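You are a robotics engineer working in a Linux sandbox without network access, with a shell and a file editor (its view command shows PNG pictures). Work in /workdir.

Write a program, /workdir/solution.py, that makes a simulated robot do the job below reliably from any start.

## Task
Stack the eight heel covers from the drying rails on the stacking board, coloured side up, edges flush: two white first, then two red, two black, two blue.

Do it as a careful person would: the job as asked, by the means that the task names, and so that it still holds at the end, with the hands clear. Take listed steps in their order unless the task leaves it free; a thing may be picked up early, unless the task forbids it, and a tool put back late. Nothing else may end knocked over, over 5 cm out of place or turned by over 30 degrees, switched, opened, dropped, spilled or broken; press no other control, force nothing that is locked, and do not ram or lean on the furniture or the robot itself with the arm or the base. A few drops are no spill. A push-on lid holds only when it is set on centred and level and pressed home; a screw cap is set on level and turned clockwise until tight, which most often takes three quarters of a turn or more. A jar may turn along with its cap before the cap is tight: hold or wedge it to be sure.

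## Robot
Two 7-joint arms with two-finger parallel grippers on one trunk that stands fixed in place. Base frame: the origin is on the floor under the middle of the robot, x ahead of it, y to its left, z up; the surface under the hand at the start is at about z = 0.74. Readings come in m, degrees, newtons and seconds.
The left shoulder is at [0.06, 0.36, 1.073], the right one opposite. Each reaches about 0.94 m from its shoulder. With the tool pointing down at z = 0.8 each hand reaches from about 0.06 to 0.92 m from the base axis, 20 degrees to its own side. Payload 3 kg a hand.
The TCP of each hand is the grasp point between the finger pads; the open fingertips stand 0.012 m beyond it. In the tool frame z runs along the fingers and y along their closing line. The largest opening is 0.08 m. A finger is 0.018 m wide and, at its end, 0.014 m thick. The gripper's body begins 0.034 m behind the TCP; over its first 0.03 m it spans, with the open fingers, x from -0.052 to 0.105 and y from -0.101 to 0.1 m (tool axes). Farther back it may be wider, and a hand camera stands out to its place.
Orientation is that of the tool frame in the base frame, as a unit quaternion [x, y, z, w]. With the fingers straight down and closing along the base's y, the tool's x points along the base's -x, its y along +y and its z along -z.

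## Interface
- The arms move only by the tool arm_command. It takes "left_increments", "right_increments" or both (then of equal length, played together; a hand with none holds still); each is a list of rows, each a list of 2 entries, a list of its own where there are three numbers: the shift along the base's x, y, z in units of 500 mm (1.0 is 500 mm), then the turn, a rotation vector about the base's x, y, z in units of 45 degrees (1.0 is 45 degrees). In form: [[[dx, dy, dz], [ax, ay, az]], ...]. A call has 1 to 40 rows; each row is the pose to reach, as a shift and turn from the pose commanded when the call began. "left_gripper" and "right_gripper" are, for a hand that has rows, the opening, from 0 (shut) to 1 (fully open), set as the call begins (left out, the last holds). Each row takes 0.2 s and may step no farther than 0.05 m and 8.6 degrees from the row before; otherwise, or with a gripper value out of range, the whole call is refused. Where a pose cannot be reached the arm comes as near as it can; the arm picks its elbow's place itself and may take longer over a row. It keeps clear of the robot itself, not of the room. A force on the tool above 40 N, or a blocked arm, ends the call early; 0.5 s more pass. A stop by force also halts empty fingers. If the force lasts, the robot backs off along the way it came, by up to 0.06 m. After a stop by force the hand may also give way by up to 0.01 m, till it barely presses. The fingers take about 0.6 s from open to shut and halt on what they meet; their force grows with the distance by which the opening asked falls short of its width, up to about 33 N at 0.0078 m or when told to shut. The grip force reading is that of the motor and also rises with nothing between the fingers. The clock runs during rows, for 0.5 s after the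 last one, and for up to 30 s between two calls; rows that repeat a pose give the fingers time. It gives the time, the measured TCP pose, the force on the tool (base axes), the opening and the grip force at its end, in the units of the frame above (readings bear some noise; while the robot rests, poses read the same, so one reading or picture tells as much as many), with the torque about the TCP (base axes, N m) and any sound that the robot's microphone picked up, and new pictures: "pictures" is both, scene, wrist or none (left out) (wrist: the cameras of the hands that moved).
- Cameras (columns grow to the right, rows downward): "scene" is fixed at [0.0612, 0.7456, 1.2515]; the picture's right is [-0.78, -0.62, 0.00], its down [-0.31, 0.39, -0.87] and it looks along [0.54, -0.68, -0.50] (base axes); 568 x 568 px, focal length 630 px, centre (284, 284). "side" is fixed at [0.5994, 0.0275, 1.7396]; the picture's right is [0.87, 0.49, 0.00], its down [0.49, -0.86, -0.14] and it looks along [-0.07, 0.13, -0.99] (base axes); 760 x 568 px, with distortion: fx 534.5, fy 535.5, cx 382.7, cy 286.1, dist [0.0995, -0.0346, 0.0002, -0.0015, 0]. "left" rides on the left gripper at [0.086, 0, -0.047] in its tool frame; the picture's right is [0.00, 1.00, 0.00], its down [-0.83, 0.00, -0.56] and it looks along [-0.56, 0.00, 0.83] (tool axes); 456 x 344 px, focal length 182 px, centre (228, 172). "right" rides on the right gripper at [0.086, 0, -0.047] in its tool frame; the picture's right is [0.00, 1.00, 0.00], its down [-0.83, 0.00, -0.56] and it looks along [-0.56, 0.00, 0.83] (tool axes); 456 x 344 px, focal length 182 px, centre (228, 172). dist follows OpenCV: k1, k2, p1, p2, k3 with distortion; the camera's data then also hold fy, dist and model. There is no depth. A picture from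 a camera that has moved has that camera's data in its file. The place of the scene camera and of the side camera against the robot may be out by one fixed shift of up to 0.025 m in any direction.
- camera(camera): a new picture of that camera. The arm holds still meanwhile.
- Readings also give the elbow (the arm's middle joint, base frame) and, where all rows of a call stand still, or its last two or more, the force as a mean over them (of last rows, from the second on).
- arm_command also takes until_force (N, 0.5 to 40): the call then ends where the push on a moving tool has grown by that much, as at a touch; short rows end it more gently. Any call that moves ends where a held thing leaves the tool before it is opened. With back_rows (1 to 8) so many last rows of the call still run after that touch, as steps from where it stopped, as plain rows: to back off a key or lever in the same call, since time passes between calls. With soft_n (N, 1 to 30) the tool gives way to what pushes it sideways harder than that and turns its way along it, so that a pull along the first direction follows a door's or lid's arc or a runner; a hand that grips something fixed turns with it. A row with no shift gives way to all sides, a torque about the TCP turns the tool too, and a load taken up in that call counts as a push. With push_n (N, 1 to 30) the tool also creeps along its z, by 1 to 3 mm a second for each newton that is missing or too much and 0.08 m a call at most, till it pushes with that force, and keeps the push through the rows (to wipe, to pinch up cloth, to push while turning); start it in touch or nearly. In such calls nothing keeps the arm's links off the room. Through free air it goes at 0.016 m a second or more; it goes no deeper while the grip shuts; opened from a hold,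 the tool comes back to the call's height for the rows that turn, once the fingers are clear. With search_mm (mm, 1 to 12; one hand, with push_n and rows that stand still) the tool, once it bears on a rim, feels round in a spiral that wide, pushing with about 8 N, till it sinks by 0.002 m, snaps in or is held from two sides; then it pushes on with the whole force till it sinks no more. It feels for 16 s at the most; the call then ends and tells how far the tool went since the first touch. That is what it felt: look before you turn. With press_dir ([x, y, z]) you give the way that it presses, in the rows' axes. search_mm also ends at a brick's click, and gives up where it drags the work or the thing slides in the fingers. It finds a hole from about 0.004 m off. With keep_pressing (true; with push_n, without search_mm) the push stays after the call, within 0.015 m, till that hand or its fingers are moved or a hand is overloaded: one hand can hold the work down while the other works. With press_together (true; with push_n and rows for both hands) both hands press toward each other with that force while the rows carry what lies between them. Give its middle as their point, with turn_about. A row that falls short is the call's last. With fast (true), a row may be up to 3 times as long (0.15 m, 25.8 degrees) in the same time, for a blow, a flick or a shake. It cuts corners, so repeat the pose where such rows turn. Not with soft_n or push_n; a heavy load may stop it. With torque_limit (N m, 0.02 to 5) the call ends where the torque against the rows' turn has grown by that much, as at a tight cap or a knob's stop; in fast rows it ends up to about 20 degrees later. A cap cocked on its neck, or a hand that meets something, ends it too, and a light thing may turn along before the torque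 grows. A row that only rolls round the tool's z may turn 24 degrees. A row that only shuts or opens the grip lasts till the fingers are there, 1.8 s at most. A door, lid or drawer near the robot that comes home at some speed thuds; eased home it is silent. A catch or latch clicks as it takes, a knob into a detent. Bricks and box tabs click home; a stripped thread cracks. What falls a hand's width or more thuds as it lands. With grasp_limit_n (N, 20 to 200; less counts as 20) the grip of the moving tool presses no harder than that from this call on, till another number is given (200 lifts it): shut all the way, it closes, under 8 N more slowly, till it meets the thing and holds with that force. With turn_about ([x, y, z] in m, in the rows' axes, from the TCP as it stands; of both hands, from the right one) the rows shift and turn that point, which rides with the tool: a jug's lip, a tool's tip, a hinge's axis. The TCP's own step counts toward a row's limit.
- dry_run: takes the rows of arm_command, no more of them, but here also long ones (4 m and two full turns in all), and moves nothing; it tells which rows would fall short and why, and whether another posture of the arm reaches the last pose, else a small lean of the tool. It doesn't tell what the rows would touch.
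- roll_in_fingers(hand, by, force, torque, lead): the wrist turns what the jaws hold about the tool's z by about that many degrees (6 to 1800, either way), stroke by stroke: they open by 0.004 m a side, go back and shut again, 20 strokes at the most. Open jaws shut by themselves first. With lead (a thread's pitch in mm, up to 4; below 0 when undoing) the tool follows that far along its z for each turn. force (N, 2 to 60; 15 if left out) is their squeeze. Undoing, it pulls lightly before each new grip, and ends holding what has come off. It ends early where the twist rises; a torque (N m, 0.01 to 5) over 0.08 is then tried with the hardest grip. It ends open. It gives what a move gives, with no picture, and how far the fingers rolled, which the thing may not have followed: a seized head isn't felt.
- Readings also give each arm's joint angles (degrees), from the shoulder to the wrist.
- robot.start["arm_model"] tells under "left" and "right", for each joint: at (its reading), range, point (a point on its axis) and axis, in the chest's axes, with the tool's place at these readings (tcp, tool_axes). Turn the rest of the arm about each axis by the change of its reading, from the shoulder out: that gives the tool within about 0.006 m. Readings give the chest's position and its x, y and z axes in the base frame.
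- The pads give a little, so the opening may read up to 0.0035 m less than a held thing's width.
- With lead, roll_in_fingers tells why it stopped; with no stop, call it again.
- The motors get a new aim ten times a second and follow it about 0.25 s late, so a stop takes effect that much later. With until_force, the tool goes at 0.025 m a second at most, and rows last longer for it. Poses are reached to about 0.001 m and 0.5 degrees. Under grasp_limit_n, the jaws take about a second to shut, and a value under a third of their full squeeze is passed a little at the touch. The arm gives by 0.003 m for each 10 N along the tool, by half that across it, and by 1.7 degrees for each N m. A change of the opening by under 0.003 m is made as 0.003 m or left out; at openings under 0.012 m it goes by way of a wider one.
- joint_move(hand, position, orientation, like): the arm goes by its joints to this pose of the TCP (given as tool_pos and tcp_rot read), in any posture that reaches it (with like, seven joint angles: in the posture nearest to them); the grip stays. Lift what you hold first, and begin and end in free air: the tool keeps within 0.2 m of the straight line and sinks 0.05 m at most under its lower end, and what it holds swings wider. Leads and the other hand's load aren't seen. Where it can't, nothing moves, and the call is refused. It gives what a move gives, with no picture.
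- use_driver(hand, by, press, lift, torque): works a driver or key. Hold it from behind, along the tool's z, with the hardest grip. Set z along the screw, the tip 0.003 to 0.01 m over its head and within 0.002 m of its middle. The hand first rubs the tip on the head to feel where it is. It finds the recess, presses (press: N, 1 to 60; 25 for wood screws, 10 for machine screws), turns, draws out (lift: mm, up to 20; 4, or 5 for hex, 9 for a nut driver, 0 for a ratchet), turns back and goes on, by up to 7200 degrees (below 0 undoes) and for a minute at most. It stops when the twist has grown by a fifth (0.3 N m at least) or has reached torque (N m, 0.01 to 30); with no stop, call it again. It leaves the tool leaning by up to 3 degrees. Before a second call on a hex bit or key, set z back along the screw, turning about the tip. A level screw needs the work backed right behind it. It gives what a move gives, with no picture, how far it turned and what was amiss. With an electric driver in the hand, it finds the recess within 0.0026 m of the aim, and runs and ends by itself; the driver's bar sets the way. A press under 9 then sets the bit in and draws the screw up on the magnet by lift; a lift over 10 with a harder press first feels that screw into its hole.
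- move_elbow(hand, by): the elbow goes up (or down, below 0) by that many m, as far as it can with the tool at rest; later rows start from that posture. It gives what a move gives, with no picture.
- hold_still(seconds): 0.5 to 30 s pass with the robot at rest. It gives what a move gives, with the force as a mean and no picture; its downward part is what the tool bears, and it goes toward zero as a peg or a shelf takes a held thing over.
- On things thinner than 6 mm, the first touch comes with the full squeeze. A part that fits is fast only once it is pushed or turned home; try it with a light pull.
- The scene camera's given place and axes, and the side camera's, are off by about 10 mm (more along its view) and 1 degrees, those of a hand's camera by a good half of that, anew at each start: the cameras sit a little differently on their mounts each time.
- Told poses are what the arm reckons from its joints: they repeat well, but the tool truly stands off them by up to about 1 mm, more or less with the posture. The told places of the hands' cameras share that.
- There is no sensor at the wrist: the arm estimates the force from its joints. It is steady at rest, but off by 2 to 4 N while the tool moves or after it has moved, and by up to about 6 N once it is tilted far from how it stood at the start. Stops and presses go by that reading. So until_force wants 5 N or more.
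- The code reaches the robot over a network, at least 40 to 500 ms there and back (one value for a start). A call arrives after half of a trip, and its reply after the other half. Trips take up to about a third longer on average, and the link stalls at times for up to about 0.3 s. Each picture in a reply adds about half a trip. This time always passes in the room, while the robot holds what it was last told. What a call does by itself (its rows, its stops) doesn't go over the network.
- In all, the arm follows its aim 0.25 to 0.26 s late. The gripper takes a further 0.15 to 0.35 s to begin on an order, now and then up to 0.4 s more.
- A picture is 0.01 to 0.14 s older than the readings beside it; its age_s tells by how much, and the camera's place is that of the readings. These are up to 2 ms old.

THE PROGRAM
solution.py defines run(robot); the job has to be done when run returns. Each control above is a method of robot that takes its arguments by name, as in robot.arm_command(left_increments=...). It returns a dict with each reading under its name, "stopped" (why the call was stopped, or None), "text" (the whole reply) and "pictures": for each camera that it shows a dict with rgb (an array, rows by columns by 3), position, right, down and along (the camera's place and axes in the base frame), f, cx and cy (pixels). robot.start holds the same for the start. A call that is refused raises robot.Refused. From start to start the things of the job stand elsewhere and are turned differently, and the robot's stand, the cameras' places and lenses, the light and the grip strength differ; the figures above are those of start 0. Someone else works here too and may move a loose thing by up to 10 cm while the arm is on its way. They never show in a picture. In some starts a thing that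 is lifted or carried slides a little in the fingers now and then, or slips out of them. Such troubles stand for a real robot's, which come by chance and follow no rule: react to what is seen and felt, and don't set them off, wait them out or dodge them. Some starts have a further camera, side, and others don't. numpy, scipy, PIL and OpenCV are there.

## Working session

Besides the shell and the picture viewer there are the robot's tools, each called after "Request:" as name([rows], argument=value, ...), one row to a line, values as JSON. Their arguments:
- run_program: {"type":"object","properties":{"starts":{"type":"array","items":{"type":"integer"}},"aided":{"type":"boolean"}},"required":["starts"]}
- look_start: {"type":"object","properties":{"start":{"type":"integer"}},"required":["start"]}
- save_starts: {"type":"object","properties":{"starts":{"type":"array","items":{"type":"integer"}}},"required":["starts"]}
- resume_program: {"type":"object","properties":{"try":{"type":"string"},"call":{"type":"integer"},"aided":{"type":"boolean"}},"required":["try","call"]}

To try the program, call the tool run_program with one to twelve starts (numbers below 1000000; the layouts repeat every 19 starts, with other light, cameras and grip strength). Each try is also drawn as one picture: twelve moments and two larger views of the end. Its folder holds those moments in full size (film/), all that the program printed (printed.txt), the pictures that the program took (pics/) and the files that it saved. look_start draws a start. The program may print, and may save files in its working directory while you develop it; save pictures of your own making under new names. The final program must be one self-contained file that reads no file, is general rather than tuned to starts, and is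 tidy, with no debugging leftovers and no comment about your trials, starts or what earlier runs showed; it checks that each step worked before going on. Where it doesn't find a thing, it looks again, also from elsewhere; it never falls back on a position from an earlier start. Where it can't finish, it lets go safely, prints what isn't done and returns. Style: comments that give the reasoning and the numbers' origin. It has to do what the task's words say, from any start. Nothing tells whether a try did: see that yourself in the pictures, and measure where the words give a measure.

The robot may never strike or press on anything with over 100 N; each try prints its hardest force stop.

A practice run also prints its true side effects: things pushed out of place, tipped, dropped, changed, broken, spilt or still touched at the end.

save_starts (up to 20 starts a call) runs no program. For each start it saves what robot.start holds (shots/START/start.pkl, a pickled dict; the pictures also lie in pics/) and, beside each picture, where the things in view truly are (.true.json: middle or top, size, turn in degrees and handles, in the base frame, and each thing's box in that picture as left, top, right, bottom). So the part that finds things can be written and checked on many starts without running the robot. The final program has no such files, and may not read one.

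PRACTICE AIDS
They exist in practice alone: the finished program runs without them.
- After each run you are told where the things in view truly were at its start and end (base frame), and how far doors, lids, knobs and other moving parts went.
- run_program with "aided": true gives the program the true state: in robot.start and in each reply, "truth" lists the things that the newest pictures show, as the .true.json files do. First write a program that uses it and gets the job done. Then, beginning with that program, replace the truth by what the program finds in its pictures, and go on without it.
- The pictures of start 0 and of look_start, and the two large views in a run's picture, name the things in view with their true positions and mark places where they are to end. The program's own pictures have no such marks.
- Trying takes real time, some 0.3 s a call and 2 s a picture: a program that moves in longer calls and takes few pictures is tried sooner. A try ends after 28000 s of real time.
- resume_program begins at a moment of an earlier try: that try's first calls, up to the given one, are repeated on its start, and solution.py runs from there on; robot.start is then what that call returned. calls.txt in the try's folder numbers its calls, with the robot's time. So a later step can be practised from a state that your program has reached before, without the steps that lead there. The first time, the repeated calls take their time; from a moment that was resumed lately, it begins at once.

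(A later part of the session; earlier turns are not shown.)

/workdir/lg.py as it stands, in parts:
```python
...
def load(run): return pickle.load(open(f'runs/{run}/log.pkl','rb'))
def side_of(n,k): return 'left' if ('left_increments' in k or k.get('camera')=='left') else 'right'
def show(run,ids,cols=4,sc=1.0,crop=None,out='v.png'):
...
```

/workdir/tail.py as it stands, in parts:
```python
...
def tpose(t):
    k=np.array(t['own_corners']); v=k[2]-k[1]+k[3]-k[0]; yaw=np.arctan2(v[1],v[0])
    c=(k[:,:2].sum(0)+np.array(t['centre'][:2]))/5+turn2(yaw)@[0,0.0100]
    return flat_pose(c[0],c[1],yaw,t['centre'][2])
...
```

```bash
cd /workdir && cat > tr.py <<'E'
import sys
from main import *
from lg import load, side_of
exec('def tpose'+open('tail.py').read().split('def tpose')[1].split('R=None')[0])
def trace(run,a,b):
    L=load(run)
    for i in range(a,min(b,len(L))):
        n,k,o=L[i]; s=side_of(n,k); e=(Rot.from_quat(o[s+'_tcp_rot'])*Rot.from_quat([0,1,0,0]).inv()).as_euler('zyx',degrees=True)
        p=np.array(o[s+'_tool_pos']); T=''
        if o.get('pictures') and 'truth' in o:
            for t in sorted(o['truth'],key=lambda t:t['centre'][2]):
                if t['name']=='heel cover' and np.linalg.norm(np.array(t['centre'][:2])-p[:2])<0.04:
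                    q=tpose(t); T+=' c(%.1f %.1f %.1f z%d)'%(q[0]*1e3,q[1]*1e3,np.degrees(q[2]),round(q[3]*1e3))
                if t['name']=='stacking board': T+=' B(%d %d)'%tuple(np.round(np.array(t['centre'][:2])*1e3))
        print(i,s[0],len(k.get(s+'_increments',[])),'%.1f %.1f %.1f'%tuple(p*1e3),'%.1f %.1f %.1f'%tuple(e),'g%.1f'%(o[s+'_finger_gap']*1e3),o[s+'_grip_force'],o[s+'_ft_force'],(o['stopped'] or '')[:20],T)
if __name__=='__main__': trace(sys.argv[1],int(sys.argv[2]),int(sys.argv[3]))
E
python tr.py 009_start22 4 8; python tr.py 009_start22 17 21; python tr.py 009_start22 31 100; python -c "
from lg import *
show('009_start22',[33,39,50,58,64,75,86,97],cols=4,sc=1.3,crop=(90,40,370,300))"
```

```text
4 l 11 649.7 20.8 899.7 0.0 0.0 0.1 g49.9 0.1 [0.1, -0.5, -1.0]   B(652 6)
5 l 6 651.1 20.6 774.7 30.0 0.1 0.1 g49.9 0.0 [-0.6, -0.1, 0.0]  
6 l 8 651.2 20.5 767.3 29.9 0.1 0.1 g49.9 0.1 [-0.4, -0.5, 0.7] stopped in row 7 (le 
7 l 7 651.1 20.5 815.0 29.9 0.1 0.1 g49.9 0.1 [1.2, 0.7, -0.5]  
17 r 3 649.5 6.2 900.2 0.1 0.0 -0.0 g49.9 0.1 [0.5, -0.6, 0.0]   B(652 6)
18 r 6 648.8 8.0 774.7 29.9 0.1 0.1 g49.9 0.1 [0.3, -0.1, 3.4]  
19 r 8 649.0 7.7 767.3 29.9 0.1 -0.0 g49.9 0.0 [-0.7, -0.4, 0.8] stopped in row 7 (ri 
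20 r 7 649.6 8.1 815.0 29.9 0.1 0.1 g49.9 0.0 [0.7, -2.1, 0.9]  
31 r 7 595.3 -147.0 814.8 0.1 0.1 -0.1 g36.1 0.6 [-0.3, 1.0, 0.2]   B(652 6) c(594.9 -147.2 0.3 z802)
32 r 12 613.1 72.4 815.2 29.4 -0.1 0.0 g36.1 0.3 [-0.4, -2.8, 1.8]   B(652 6) c(612.9 72.2 30.6 z802)
33 r 6 648.5 12.2 814.7 29.4 -0.1 0.0 g36.1 0.1 [0.5, 0.0, 1.7]   B(652 6) c(648.5 11.8 30.5 z802)
34 r 9 648.4 11.9 767.3 29.4 -0.1 0.0 g36.1 0.9 [-0.3, 0.5, 2.8]  
35 r 1 648.4 11.9 767.3 29.4 -0.1 0.0 g56.1 0.1 [-0.3, 0.6, 2.7]  
36 r 2 648.4 11.9 767.3 29.4 -0.1 0.0 g56.1 0.2 [-0.4, 0.6, 2.7]  
37 r 1 648.4 11.9 767.3 29.4 -0.1 0.0 g40.0 0.0 [-0.2, 0.6, 2.7]  
38 r 1 648.3 11.9 767.3 29.4 -0.1 0.0 g50.2 0.1 [-0.4, 0.5, 2.8]  
39 r 7 648.2 12.1 810.4 29.4 -0.1 0.0 g50.2 0.0 [1.4, -0.2, 0.3]   B(652 6) c(647.9 10.7 26.6 z756)
40 r 4 648.0 11.4 777.3 25.5 0.1 -0.0 g50.2 0.1 [0.6, -1.2, 2.0]  
41 r 6 647.3 11.0 767.2 25.5 0.1 -0.0 g50.2 0.0 [1.5, -0.7, 0.2]  
42 r 1 647.4 11.0 767.3 25.5 0.1 -0.0 g36.3 0.6 [1.6, -0.7, 0.3]  
43 r 1 647.8 11.2 772.1 25.5 0.0 -0.0 g36.3 0.9 [1.7, -1.9, 0.7]  
44 r 1 648.6 12.3 771.5 29.5 0.1 -0.0 g36.3 0.3 [0.0, -0.9, 2.6]  
45 r 3 648.6 12.2 767.6 29.5 0.1 -0.0 g36.3 0.2 [1.8, 0.0, 3.0]  
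46 r 1 648.7 12.2 767.7 29.5 0.1 -0.0 g56.1 0.0 [1.8, 0.1, 2.9]  
47 r 2 648.7 12.2 767.7 29.5 0.1 -0.0 g56.1 0.0 [2.0, 0.1, 3.0]  
48 r 1 648.7 12.2 767.7 29.5 0.1 -0.0 g40.3 0.1 [1.9, 0.1, 2.9]  
49 r 1 648.7 12.2 767.7 29.5 0.1 -0.0 g50.2 0.1 [1.8, 0.2, 3.0]  
50 r 7 648.0 12.5 809.6 29.5 0.1 -0.0 g50.2 0.1 [2.2, 0.8, 1.6]   B(652 6) c(649.1 12.2 30.5 z756)
51 r 1 648.0 12.1 814.6 29.5 0.1 -0.0 g50.2 0.1 [1.6, 0.5, -0.3]  
52 r 25 419.6 -459.8 970.0 0.2 0.0 -0.0 g50.2 0.0 [-0.9, 1.1, 0.8]  
53 l 15 595.2 304.4 824.5 0.1 -0.2 -0.2 g49.9 0.1 [0.1, 0.6, -0.6]   B(652 6) c(595.0 304.6 0.0 z770)
54 l 8 594.8 305.1 778.9 0.1 -0.1 -0.2 g49.9 0.0 [0.4, -0.2, -0.7]  
55 l 1 594.8 305.1 779.0 0.1 -0.2 -0.2 g36.1 0.7 [0.3, -0.2, -0.5]  
56 l 7 595.2 305.0 814.0 0.1 -0.2 -0.2 g36.1 0.0 [0.2, 0.1, -1.7]   B(652 6) c(595.1 304.8 0.3 z802)
57 l 13 613.3 71.9 814.3 29.2 -0.1 0.0 g36.1 0.7 [0.3, 0.5, -0.8]   B(652 6) c(613.2 71.7 29.9 z802)
58 l 6 648.9 11.8 814.5 29.2 -0.1 0.0 g36.1 0.5 [0.2, 0.8, -0.9]   B(652 6) c(649.1 12.2 30.5 z756) c(648.8 11.6 30.2 z802)
59 l 9 648.9 11.4 768.7 29.2 -0.1 0.0 g36.1 0.7 [0.7, 0.9, 0.9]  
60 l 1 649.0 11.2 768.6 29.7 -0.1 0.1 g56.1 0.0 [1.2, 0.5, 2.3]  
61 l 2 649.0 11.6 768.5 29.7 -0.1 0.1 g56.1 0.1 [0.5, 0.1, 4.1]  
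62 l 1 649.2 11.7 768.5 29.7 0.1 0.3 g40.0 0.0 [0.0, 2.1, 4.7]  
63 l 1 649.0 11.8 768.6 29.7 -0.1 0.3 g49.9 0.1 [0.7, 0.9, 0.3]  
64 l 7 649.0 12.1 810.1 29.7 -0.1 0.3 g49.9 0.0 [0.3, 0.4, -1.5]   B(652 6) c(645.9 18.2 30.6 z756) c(647.2 14.3 29.9 z757)
65 l 4 644.7 17.0 777.8 30.2 -0.1 -0.3 g49.9 0.0 [0.2, 1.0, -0.7]  
66 l 6 644.5 16.9 767.6 30.1 -0.1 -0.3 g49.9 0.1 [0.4, 0.2, -0.5]  
67 l 1 644.5 16.8 767.6 30.1 -0.1 -0.3 g36.3 0.7 [0.4, 0.3, -0.4]  
68 l 1 644.6 16.8 772.0 30.1 -0.1 -0.2 g36.3 0.7 [1.0, 0.3, -1.0]  
69 l 3 648.6 12.2 772.3 29.7 -0.1 -0.2 g36.3 0.2 [0.5, 0.2, -1.0]  
70 l 3 648.6 12.2 767.6 29.7 -0.1 -0.3 g36.3 0.8 [-0.2, -0.6, -0.4]  
71 l 1 648.6 12.2 767.6 29.7 -0.1 -0.3 g56.1 0.0 [-0.1, -0.6, -0.3]  
72 l 2 648.7 12.1 767.3 29.7 -0.1 -0.2 g56.1 0.0 [-0.3, -0.3, 1.2]  
73 l 1 648.6 12.1 767.3 29.7 0.1 -0.1 g40.3 0.0 [-0.3, -0.7, -0.3]  
74 l 1 648.5 12.1 767.5 29.7 -0.4 -0.1 g50.2 0.0 [0.2, -0.5, -0.2]  
75 l 7 648.3 12.3 811.5 29.7 -0.5 -0.2 g50.2 0.1 [1.0, 1.3, -1.0]   B(652 5) c(650.5 12.5 29.5 z755) c(650.1 12.0 28.2 z756)
76 l 4 650.9 13.5 778.4 27.0 -0.4 -0.1 g50.2 0.1 [0.4, -0.3, -0.2]  
77 l 6 650.7 13.4 767.7 27.0 -0.4 -0.1 g50.2 0.0 [0.5, -0.3, -0.6]  
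78 l 1 650.7 13.4 767.8 27.0 -0.4 -0.1 g36.3 1.1 [0.4, -0.3, -0.6]  
79 l 1 650.7 13.5 771.6 27.0 -0.4 -0.1 g36.3 0.8 [1.0, -0.4, -1.3]  
80 l 2 648.5 12.0 771.7 29.2 -0.4 -0.1 g36.3 0.6 [1.4, 0.1, -1.2]  
81 l 3 648.4 11.8 768.4 29.2 -0.3 -0.2 g36.3 1.3 [1.3, 0.0, -1.1]  
82 l 1 648.4 11.8 768.4 29.2 -0.3 -0.2 g56.3 0.0 [1.2, 0.0, -1.4]  
83 l 2 648.5 11.8 767.3 29.2 -0.4 -0.1 g56.3 0.1 [1.5, -0.1, -1.1]  
84 l 1 648.4 11.9 767.3 29.2 -0.3 -0.1 g40.5 0.1 [1.6, -0.1, -1.1]  
85 l 1 648.4 11.8 767.3 29.2 -0.3 -0.1 g50.4 0.1 [1.6, -0.2, -1.1]  
86 l 7 648.7 11.8 810.6 29.2 -0.3 -0.1 g50.4 0.0 [-0.3, 0.8, -0.3]   B(652 5) c(648.0 11.1 31.4 z755) c(647.9 10.4 30.4 z756)
87 l 4 648.0 10.8 777.8 29.2 -0.3 -0.1 g50.4 0.1 [-0.3, 0.8, 0.4]  
88 l 6 647.7 10.7 768.3 29.2 -0.3 -0.1 g50.4 0.0 [0.5, 0.3, 0.2]  
89 l 1 647.7 10.7 768.5 29.2 -0.3 -0.1 g36.5 0.6 [0.4, 0.6, 0.6]  
90 l 1 647.6 10.8 772.2 29.2 -0.3 -0.1 g36.5 0.4 [0.5, 0.0, -0.4]  
91 l 1 648.6 11.9 772.3 29.2 -0.3 -0.1 g36.5 0.2 [0.6, -0.2, 0.0]  
92 l 3 648.5 11.7 768.7 29.2 -0.3 -0.1 g36.5 0.5 [0.4, 0.1, -0.1]  
93 l 1 648.6 11.8 768.5 29.2 -0.3 -0.2 g56.3 0.2 [0.5, 0.8, 2.0]  
94 l 2 648.6 11.7 768.4 29.2 -0.4 -0.2 g56.3 0.1 [0.5, 1.0, 2.6]  
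95 l 1 648.7 11.3 768.4 29.2 -0.6 -0.3 g40.5 0.1 [0.8, -0.1, 2.6]  
96 l 1 648.6 12.6 768.5 29.5 -0.3 -0.2 g49.5 0.1 [0.2, 0.2, 2.8]  
97 l 7 648.7 11.8 810.8 29.5 -0.2 -0.2 g49.5 0.1 [0.3, -0.5, -0.4]   B(652 5) c(652.9 5.6 30.6 z756) c(651.1 7.9 29.5 z757)
98 l 1 648.5 12.0 814.9 29.5 -0.3 -0.2 g49.5 0.0 [0.6, -0.6, -0.9]  
99 l 3 652.3 6.1 810.7 30.1 -0.1 -0.1 g49.5 0.2 [0.6, -0.4, -0.2]   B(652 5) c(652.9 5.6 30.6 z756) c(651.1 7.9 29.5 z757)
```

View /workdir/v.png

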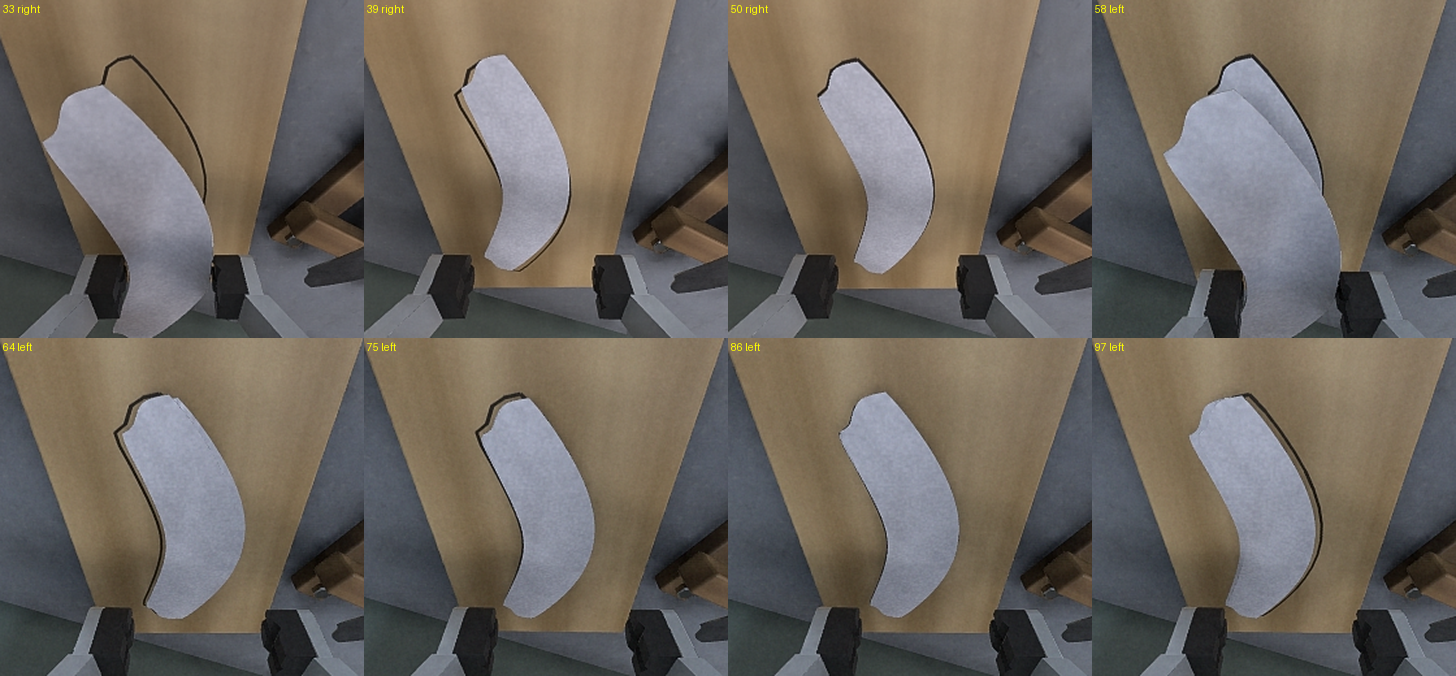

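```bash
cd /workdir && cat > zres.py <<'E'
import sys,numpy as np
from lg import load, side_of
np.set_printoptions(precision=2,suppress=True,linewidth=170)
for run in sys.argv[1:]:
    L=load(run); c={s:np.array(L[0][2][s+'_tool_pos']) for s in('left','right')}; out={}
    for n,k,o in L[1:]:
        s=side_of(n,k)
        if s+'_increments' not in k: continue
        r=np.array(k[s+'_increments']); d=r[-1,0]*0.5; c[s]=c[s]+d; m=np.array(o[s+'_tool_pos'])
        if o['stopped']: c[s]=m; continue
        if np.abs(d).max()>1e-6:
            kind='down' if d[2]<-0.02 else 'smalldown' if d[2]<-0.0001 else 'up' if d[2]>0.001 else 'side'
            out.setdefault((s,kind),[]).append((m-c[s])*1e3)
    for k in sorted(out):
        a=np.array(out[k]); print(run,k,len(a),'mean',a.mean(0),'sd',a.std(0),'z range',a[:,2].min().round(2),a[:,2].max().round(2))
E
python zres.py 009_start19 009_start22 007_start3 007_start16; python tr.py 009_start19 125 146;  python tr.py 009_start19 180 209
```

```text
009_start19 ('left', 'down') 23 mean [ 0.13 -0.29 -0.05] sd [0.22 0.23 0.2 ] z range -0.38 0.4
009_start19 ('left', 'side') 11 mean [ 0.2  -0.18 -0.25] sd [0.37 0.23 0.3 ] z range -0.8 0.2
009_start19 ('left', 'smalldown') 14 mean [ 0.19 -0.14 -0.07] sd [0.41 0.18 0.25] z range -0.48 0.42
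009_start19 ('left', 'up') 35 mean [ 0.17 -0.16 -0.13] sd [0.33 0.3  0.24] z range -0.6 0.4
009_start19 ('right', 'down') 24 mean [ 0.16 -0.11 -0.15] sd [0.29 0.23 0.34] z range -0.64 0.5
009_start19 ('right', 'side') 12 mean [-0.01 -0.04 -0.24] sd [0.23 0.24 0.13] z range -0.4 -0.0
009_start19 ('right', 'smalldown') 9 mean [ 0.07  0.06 -0.12] sd [0.33 0.16 0.27] z range -0.5 0.3
009_start19 ('right', 'up') 32 mean [ 0.22 -0.15 -0.28] sd [0.29 0.24 0.25] z range -0.72 0.4
009_start22 ('left', 'down') 14 mean [ 0.08 -0.17 -0.05] sd [0.17 0.28 0.98] z range -0.87 2.23
009_start22 ('left', 'side') 25 mean [-0.03 -0.18 -0.35] sd [0.22 0.29 0.25] z range -0.93 0.02
009_start22 ('left', 'smalldown') 18 mean [-0.11 -0.21  0.23] sd [0.29 0.37 1.65] z range -1.03 4.92
009_start22 ('left', 'up') 25 mean [-0.09 -0.12 -0.44] sd [0.2  0.26 0.37] z range -1.26 0.14
009_start22 ('right', 'down') 8 mean [ 0.3   0.11 -0.12] sd [0.27 0.24 0.23] z range -0.5 0.2
009_start22 ('right', 'side') 6 mean [ 0.15  0.17 -0.13] sd [0.11 0.14 0.2 ] z range -0.4 0.2
009_start22 ('right', 'smalldown') 5 mean [ 0.12  0.19 -0.18] sd [0.25 0.24 0.15] z range -0.4 0.0
009_start22 ('right', 'up') 10 mean [ 0.03  0.29 -0.13] sd [0.38 0.15 0.33] z range -0.73 0.5
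007_start3 ('left', 'down') 12 mean [-0.    0.06  0.1 ] sd [0.26 0.32 0.22] z range -0.2 0.6
007_start3 ('left', 'side') 5 mean [-0.11 -0.02 -0.12] sd [0.2  0.32 0.17] z range -0.3 0.2
007_start3 ('left', 'smalldown') 1 mean [ 0.5  0.3 -0.4] sd [0. 0. 0.] z range -0.4 -0.4
007_start3 ('left', 'up') 16 mean [-0.01  0.14 -0.03] sd [0.28 0.33 0.29] z range -0.5 0.5
007_start3 ('right', 'down') 12 mean [0.03 0.22 0.12] sd [0.33 0.21 0.17] z range -0.1 0.6
007_start3 ('right', 'side') 5 mean [ 0.08  0.13 -0.16] sd [0.28 0.2  0.26] z range -0.6 0.2
007_start3 ('right', 'smalldown') 1 mean [0.1 0.7 0.2] sd [0. 0. 0.] z range 0.2 0.2
007_start3 ('right', 'up') 16 mean [0.14 0.22 0.04] sd [0.31 0.2  0.25] z range -0.4 0.6
007_start16 ('left', 'down') 20 mean [-0.08 -0.02 -0.01] sd [0.21 0.24 0.25] z range -0.5 0.4
007_start16 ('left', 'side') 5 mean [-0.15  0.03 -0.04] sd [0.15 0.14 0.2 ] z range -0.3 0.3
007_start16 ('left', 'smalldown') 1 mean [ 0.1  0.1 -0.5] sd [0. 0. 0.] z range -0.5 -0.5
007_start16 ('left', 'up') 24 mean [-0.04  0.15 -0.07] sd [0.29 0.27 0.25] z range -0.7 0.4
007_start16 ('right', 'down') 20 mean [ 0.05 -0.21  0.08] sd [0.21 0.18 0.25] z range -0.5 0.5
007_start16 ('right', 'side') 5 mean [ 0.08 -0.03 -0.18] sd [0.28 0.21 0.21] z range -0.4 0.2
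007_start16 ('right', 'smalldown') 1 mean [ 0.2 -0.3 -0.1] sd [0. 0. 0.] z range -0.1 -0.1
007_start16 ('right', 'up') 24 mean [ 0.01 -0.22 -0.05] sd [0.29 0.31 0.25] z range -0.5 0.5
125 r 7 545.2 -129.3 814.8 3.2 0.2 0.1 g36.7 0.2 [-0.3, -0.1, 0.2]   B(527 100) c(545.2 -129.2 -176.4 z801)
126 r 9 519.1 24.4 814.7 -5.8 0.0 -0.0 g36.7 0.0 [-1.1, 0.1, -0.5]   B(527 100) c(518.8 24.6 174.5 z801)
127 r 6 526.6 93.8 814.6 -5.8 0.0 -0.0 g36.7 0.8 [0.5, 0.0, 1.0]   B(527 100) c(526.9 92.4 174.8 z755) c(526.4 91.8 174.5 z757) c(526.3 93.3 173.8 z758) c(525.9 93.3 173.8 z759) c(526.2 94.1 174.1 z801)
128 r 8 526.5 92.7 771.7 -7.8 0.1 -0.1 g36.7 0.5 [-0.6, -0.5, 0.6]  
129 r 1 526.5 92.7 771.8 -8.3 0.1 -0.1 g55.6 0.0 [-0.6, -0.1, -0.6]  
130 r 3 527.0 93.9 767.5 -8.3 0.0 -0.1 g55.6 0.1 [-1.0, 0.9, -0.2]  
131 r 1 527.0 93.9 767.5 -8.3 0.0 -0.0 g39.7 0.8 [-0.7, 0.7, -0.4]  
132 r 1 527.0 93.9 767.5 -8.3 0.0 -0.0 g49.7 0.0 [-0.7, 0.9, -0.4]  
133 r 7 526.6 93.6 814.3 -8.3 0.0 -0.1 g49.7 0.1 [-0.9, -0.4, -0.4]   B(527 100) c(527.2 94.2 175.1 z756) c(526.7 94.3 173.8 z757) c(526.2 94.3 173.2 z758) c(526.3 94.3 173.8 z759) c(526.6 94.3 171.8 z760)
134 r 4 527.1 93.4 781.6 -10.2 0.1 -0.1 g49.7 0.1 [-0.1, 0.0, 0.6]  
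135 r 6 527.0 93.9 771.6 -10.2 0.1 -0.1 g49.7 0.1 [-0.5, 0.4, 0.4]  
136 r 1 527.0 93.9 771.7 -10.2 0.1 -0.1 g37.0 0.4 [-0.3, 0.4, 0.8]  
137 r 1 526.9 93.7 775.2 -10.2 0.1 -0.1 g36.7 0.0 [0.6, -0.1, -0.5]  
138 r 1 526.8 93.7 775.6 -8.1 0.1 -0.1 g36.7 0.1 [0.4, 0.4, -0.8]  
139 r 3 526.6 93.9 771.7 -8.3 0.1 -0.1 g37.0 0.4 [0.5, 1.0, 0.1]  
140 r 1 526.6 93.9 771.6 -8.3 0.1 -0.1 g55.9 0.1 [0.6, 0.9, -0.5]  
141 r 3 526.6 93.8 768.2 -8.3 0.1 -0.1 g55.9 0.1 [-0.5, -0.4, -0.7]  
142 r 1 526.6 93.8 768.2 -8.3 0.1 -0.1 g40.0 0.1 [-0.5, -0.3, -0.6]  
143 r 1 526.6 93.8 768.2 -8.3 0.1 -0.1 g50.0 0.0 [-0.6, -0.4, -0.5]  
144 r 7 527.0 93.6 814.3 -8.3 0.1 -0.1 g50.0 0.1 [-0.8, 1.2, -0.7]   B(527 100) c(527.2 94.2 175.1 z756) c(526.7 94.3 173.8 z757) c(526.4 94.3 173.2 z758) c(526.3 94.3 173.8 z759) c(526.3 94.1 173.5 z760)
145 r 1 526.9 93.8 815.0 -8.3 0.1 -0.1 g50.0 0.1 [-1.2, 1.6, -0.9]  
180 l 6 525.7 93.9 814.4 -5.7 0.1 -0.2 g36.2 0.1 [0.1, 0.2, -1.6]   B(527 100) c(527.2 94.2 175.1 z756) c(526.7 94.3 173.8 z757) c(526.3 94.1 173.5 z758) c(526.3 94.3 173.8 z759) c(526.3 94.1 173.5 z760) c(526.2 94.5 174.1 z761) c(525.6 93.5 174.2 z802)
181 l 8 526.3 93.7 773.3 -5.7 0.1 -0.2 g36.2 0.2 [0.1, 0.4, 0.5]  
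182 l 1 526.3 93.7 773.3 -5.7 0.1 -0.2 g56.2 0.1 [0.2, 0.2, 0.2]  
183 l 4 526.5 94.3 767.4 -5.7 0.1 -0.2 g56.2 0.0 [0.8, -0.9, -0.1]  
184 l 1 526.4 94.3 767.4 -5.7 0.1 -0.2 g40.2 0.0 [0.9, -1.1, -0.1]  
185 l 1 526.5 94.3 767.4 -5.7 0.1 -0.2 g50.2 0.1 [1.0, -1.2, -0.1]  
186 l 8 526.1 94.5 815.9 -5.7 0.1 -0.2 g50.2 0.0 [0.6, 0.0, -2.0]   B(527 100) c(527.2 94.2 175.1 z756) c(526.7 94.3 173.8 z757) c(526.4 94.3 173.2 z758) c(526.3 94.3 173.8 z759) c(526.3 94.1 173.5 z760) c(526.1 95.1 173.5 z761) c(526.0 93.5 172.8 z762)
187 l 4 525.7 92.8 783.2 -6.7 0.2 -0.2 g50.2 0.0 [0.2, -1.4, 1.0]  
188 l 6 525.6 93.0 773.0 -6.7 0.2 -0.2 g50.2 0.1 [0.0, -0.9, 0.8]  
189 l 1 525.7 93.0 773.2 -6.7 0.2 -0.2 g36.5 0.5 [0.0, -0.7, 1.0]  
190 l 1 526.2 92.8 777.4 -6.7 0.2 -0.2 g36.2 0.3 [0.0, -0.5, -0.5]  
191 l 1 526.7 94.1 777.4 -5.7 0.2 -0.1 g36.2 0.1 [0.6, -0.4, -0.6]  
192 l 3 526.6 94.0 773.9 -5.7 0.2 -0.1 g36.2 1.0 [1.3, -1.4, -1.1]  
193 l 1 526.6 94.3 772.9 -5.7 0.2 -0.1 g56.4 0.1 [1.1, -0.5, -1.0]  
194 l 4 526.5 94.1 767.3 -5.7 0.2 -0.1 g56.4 0.0 [1.4, -1.6, -0.5]  
195 l 1 526.5 94.2 767.4 -5.7 0.2 -0.1 g40.5 0.3 [1.3, -1.8, -0.5]  
196 l 1 526.5 94.2 767.3 -5.7 0.2 -0.1 g50.5 0.0 [1.2, -1.7, -0.5]  
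197 l 8 526.6 94.0 816.1 -5.7 0.2 -0.1 g50.5 0.0 [0.7, -0.2, 0.8]   B(527 100) c(527.1 93.4 174.8 z756) c(526.8 93.5 174.1 z757) c(526.3 93.9 173.5 z758) c(526.3 94.1 173.5 z759) c(526.3 93.5 173.5 z760) c(526.1 93.3 172.5 z761) c(527.4 94.4 175.4 z762)
198 l 4 527.1 93.5 783.3 -4.8 0.2 -0.2 g50.5 0.0 [-0.9, -1.7, -0.7]  
199 l 6 526.7 94.2 773.2 -4.8 0.2 -0.2 g50.5 0.0 [0.8, -1.6, -1.4]  
200 l 1 526.8 94.3 773.3 -4.5 0.2 -0.2 g36.5 1.1 [1.0, -1.2, -0.3]  
201 l 1 527.4 94.2 777.2 -4.5 0.2 -0.2 g36.5 0.3 [0.7, -0.9, 0.0]  
202 l 1 526.7 94.4 777.4 -5.8 0.2 -0.2 g36.5 0.3 [0.7, -0.5, 0.2]  
203 l 3 526.4 94.0 773.7 -5.8 0.2 -0.2 g36.5 0.6 [0.6, -0.6, -0.9]  
204 l 1 526.4 94.0 773.7 -5.8 0.2 -0.2 g56.4 0.0 [0.5, -0.5, -1.0]  
205 l 4 526.6 94.2 767.3 -5.8 0.2 -0.2 g56.4 0.1 [0.6, -1.2, -0.1]  
206 l 1 526.6 94.2 767.3 -5.8 0.2 -0.2 g40.5 0.1 [0.6, -1.2, -0.1]  
207 l 1 526.6 94.2 767.3 -5.8 0.2 -0.2 g50.5 0.0 [0.8, -1.1, 0.0]  
208 l 8 526.9 94.6 815.8 -5.8 0.2 -0.2 g50.5 0.0 [-1.2, -0.4, -0.4]   B(527 100) c(527.1 93.4 174.8 z756) c(526.8 93.5 174.1 z757) c(526.2 93.7 173.2 z758) c(526.4 93.5 174.2 z759) c(526.3 93.3 173.8 z760) c(525.9 93.3 172.5 z761) c(527.4 93.8 174.5 z762)
```

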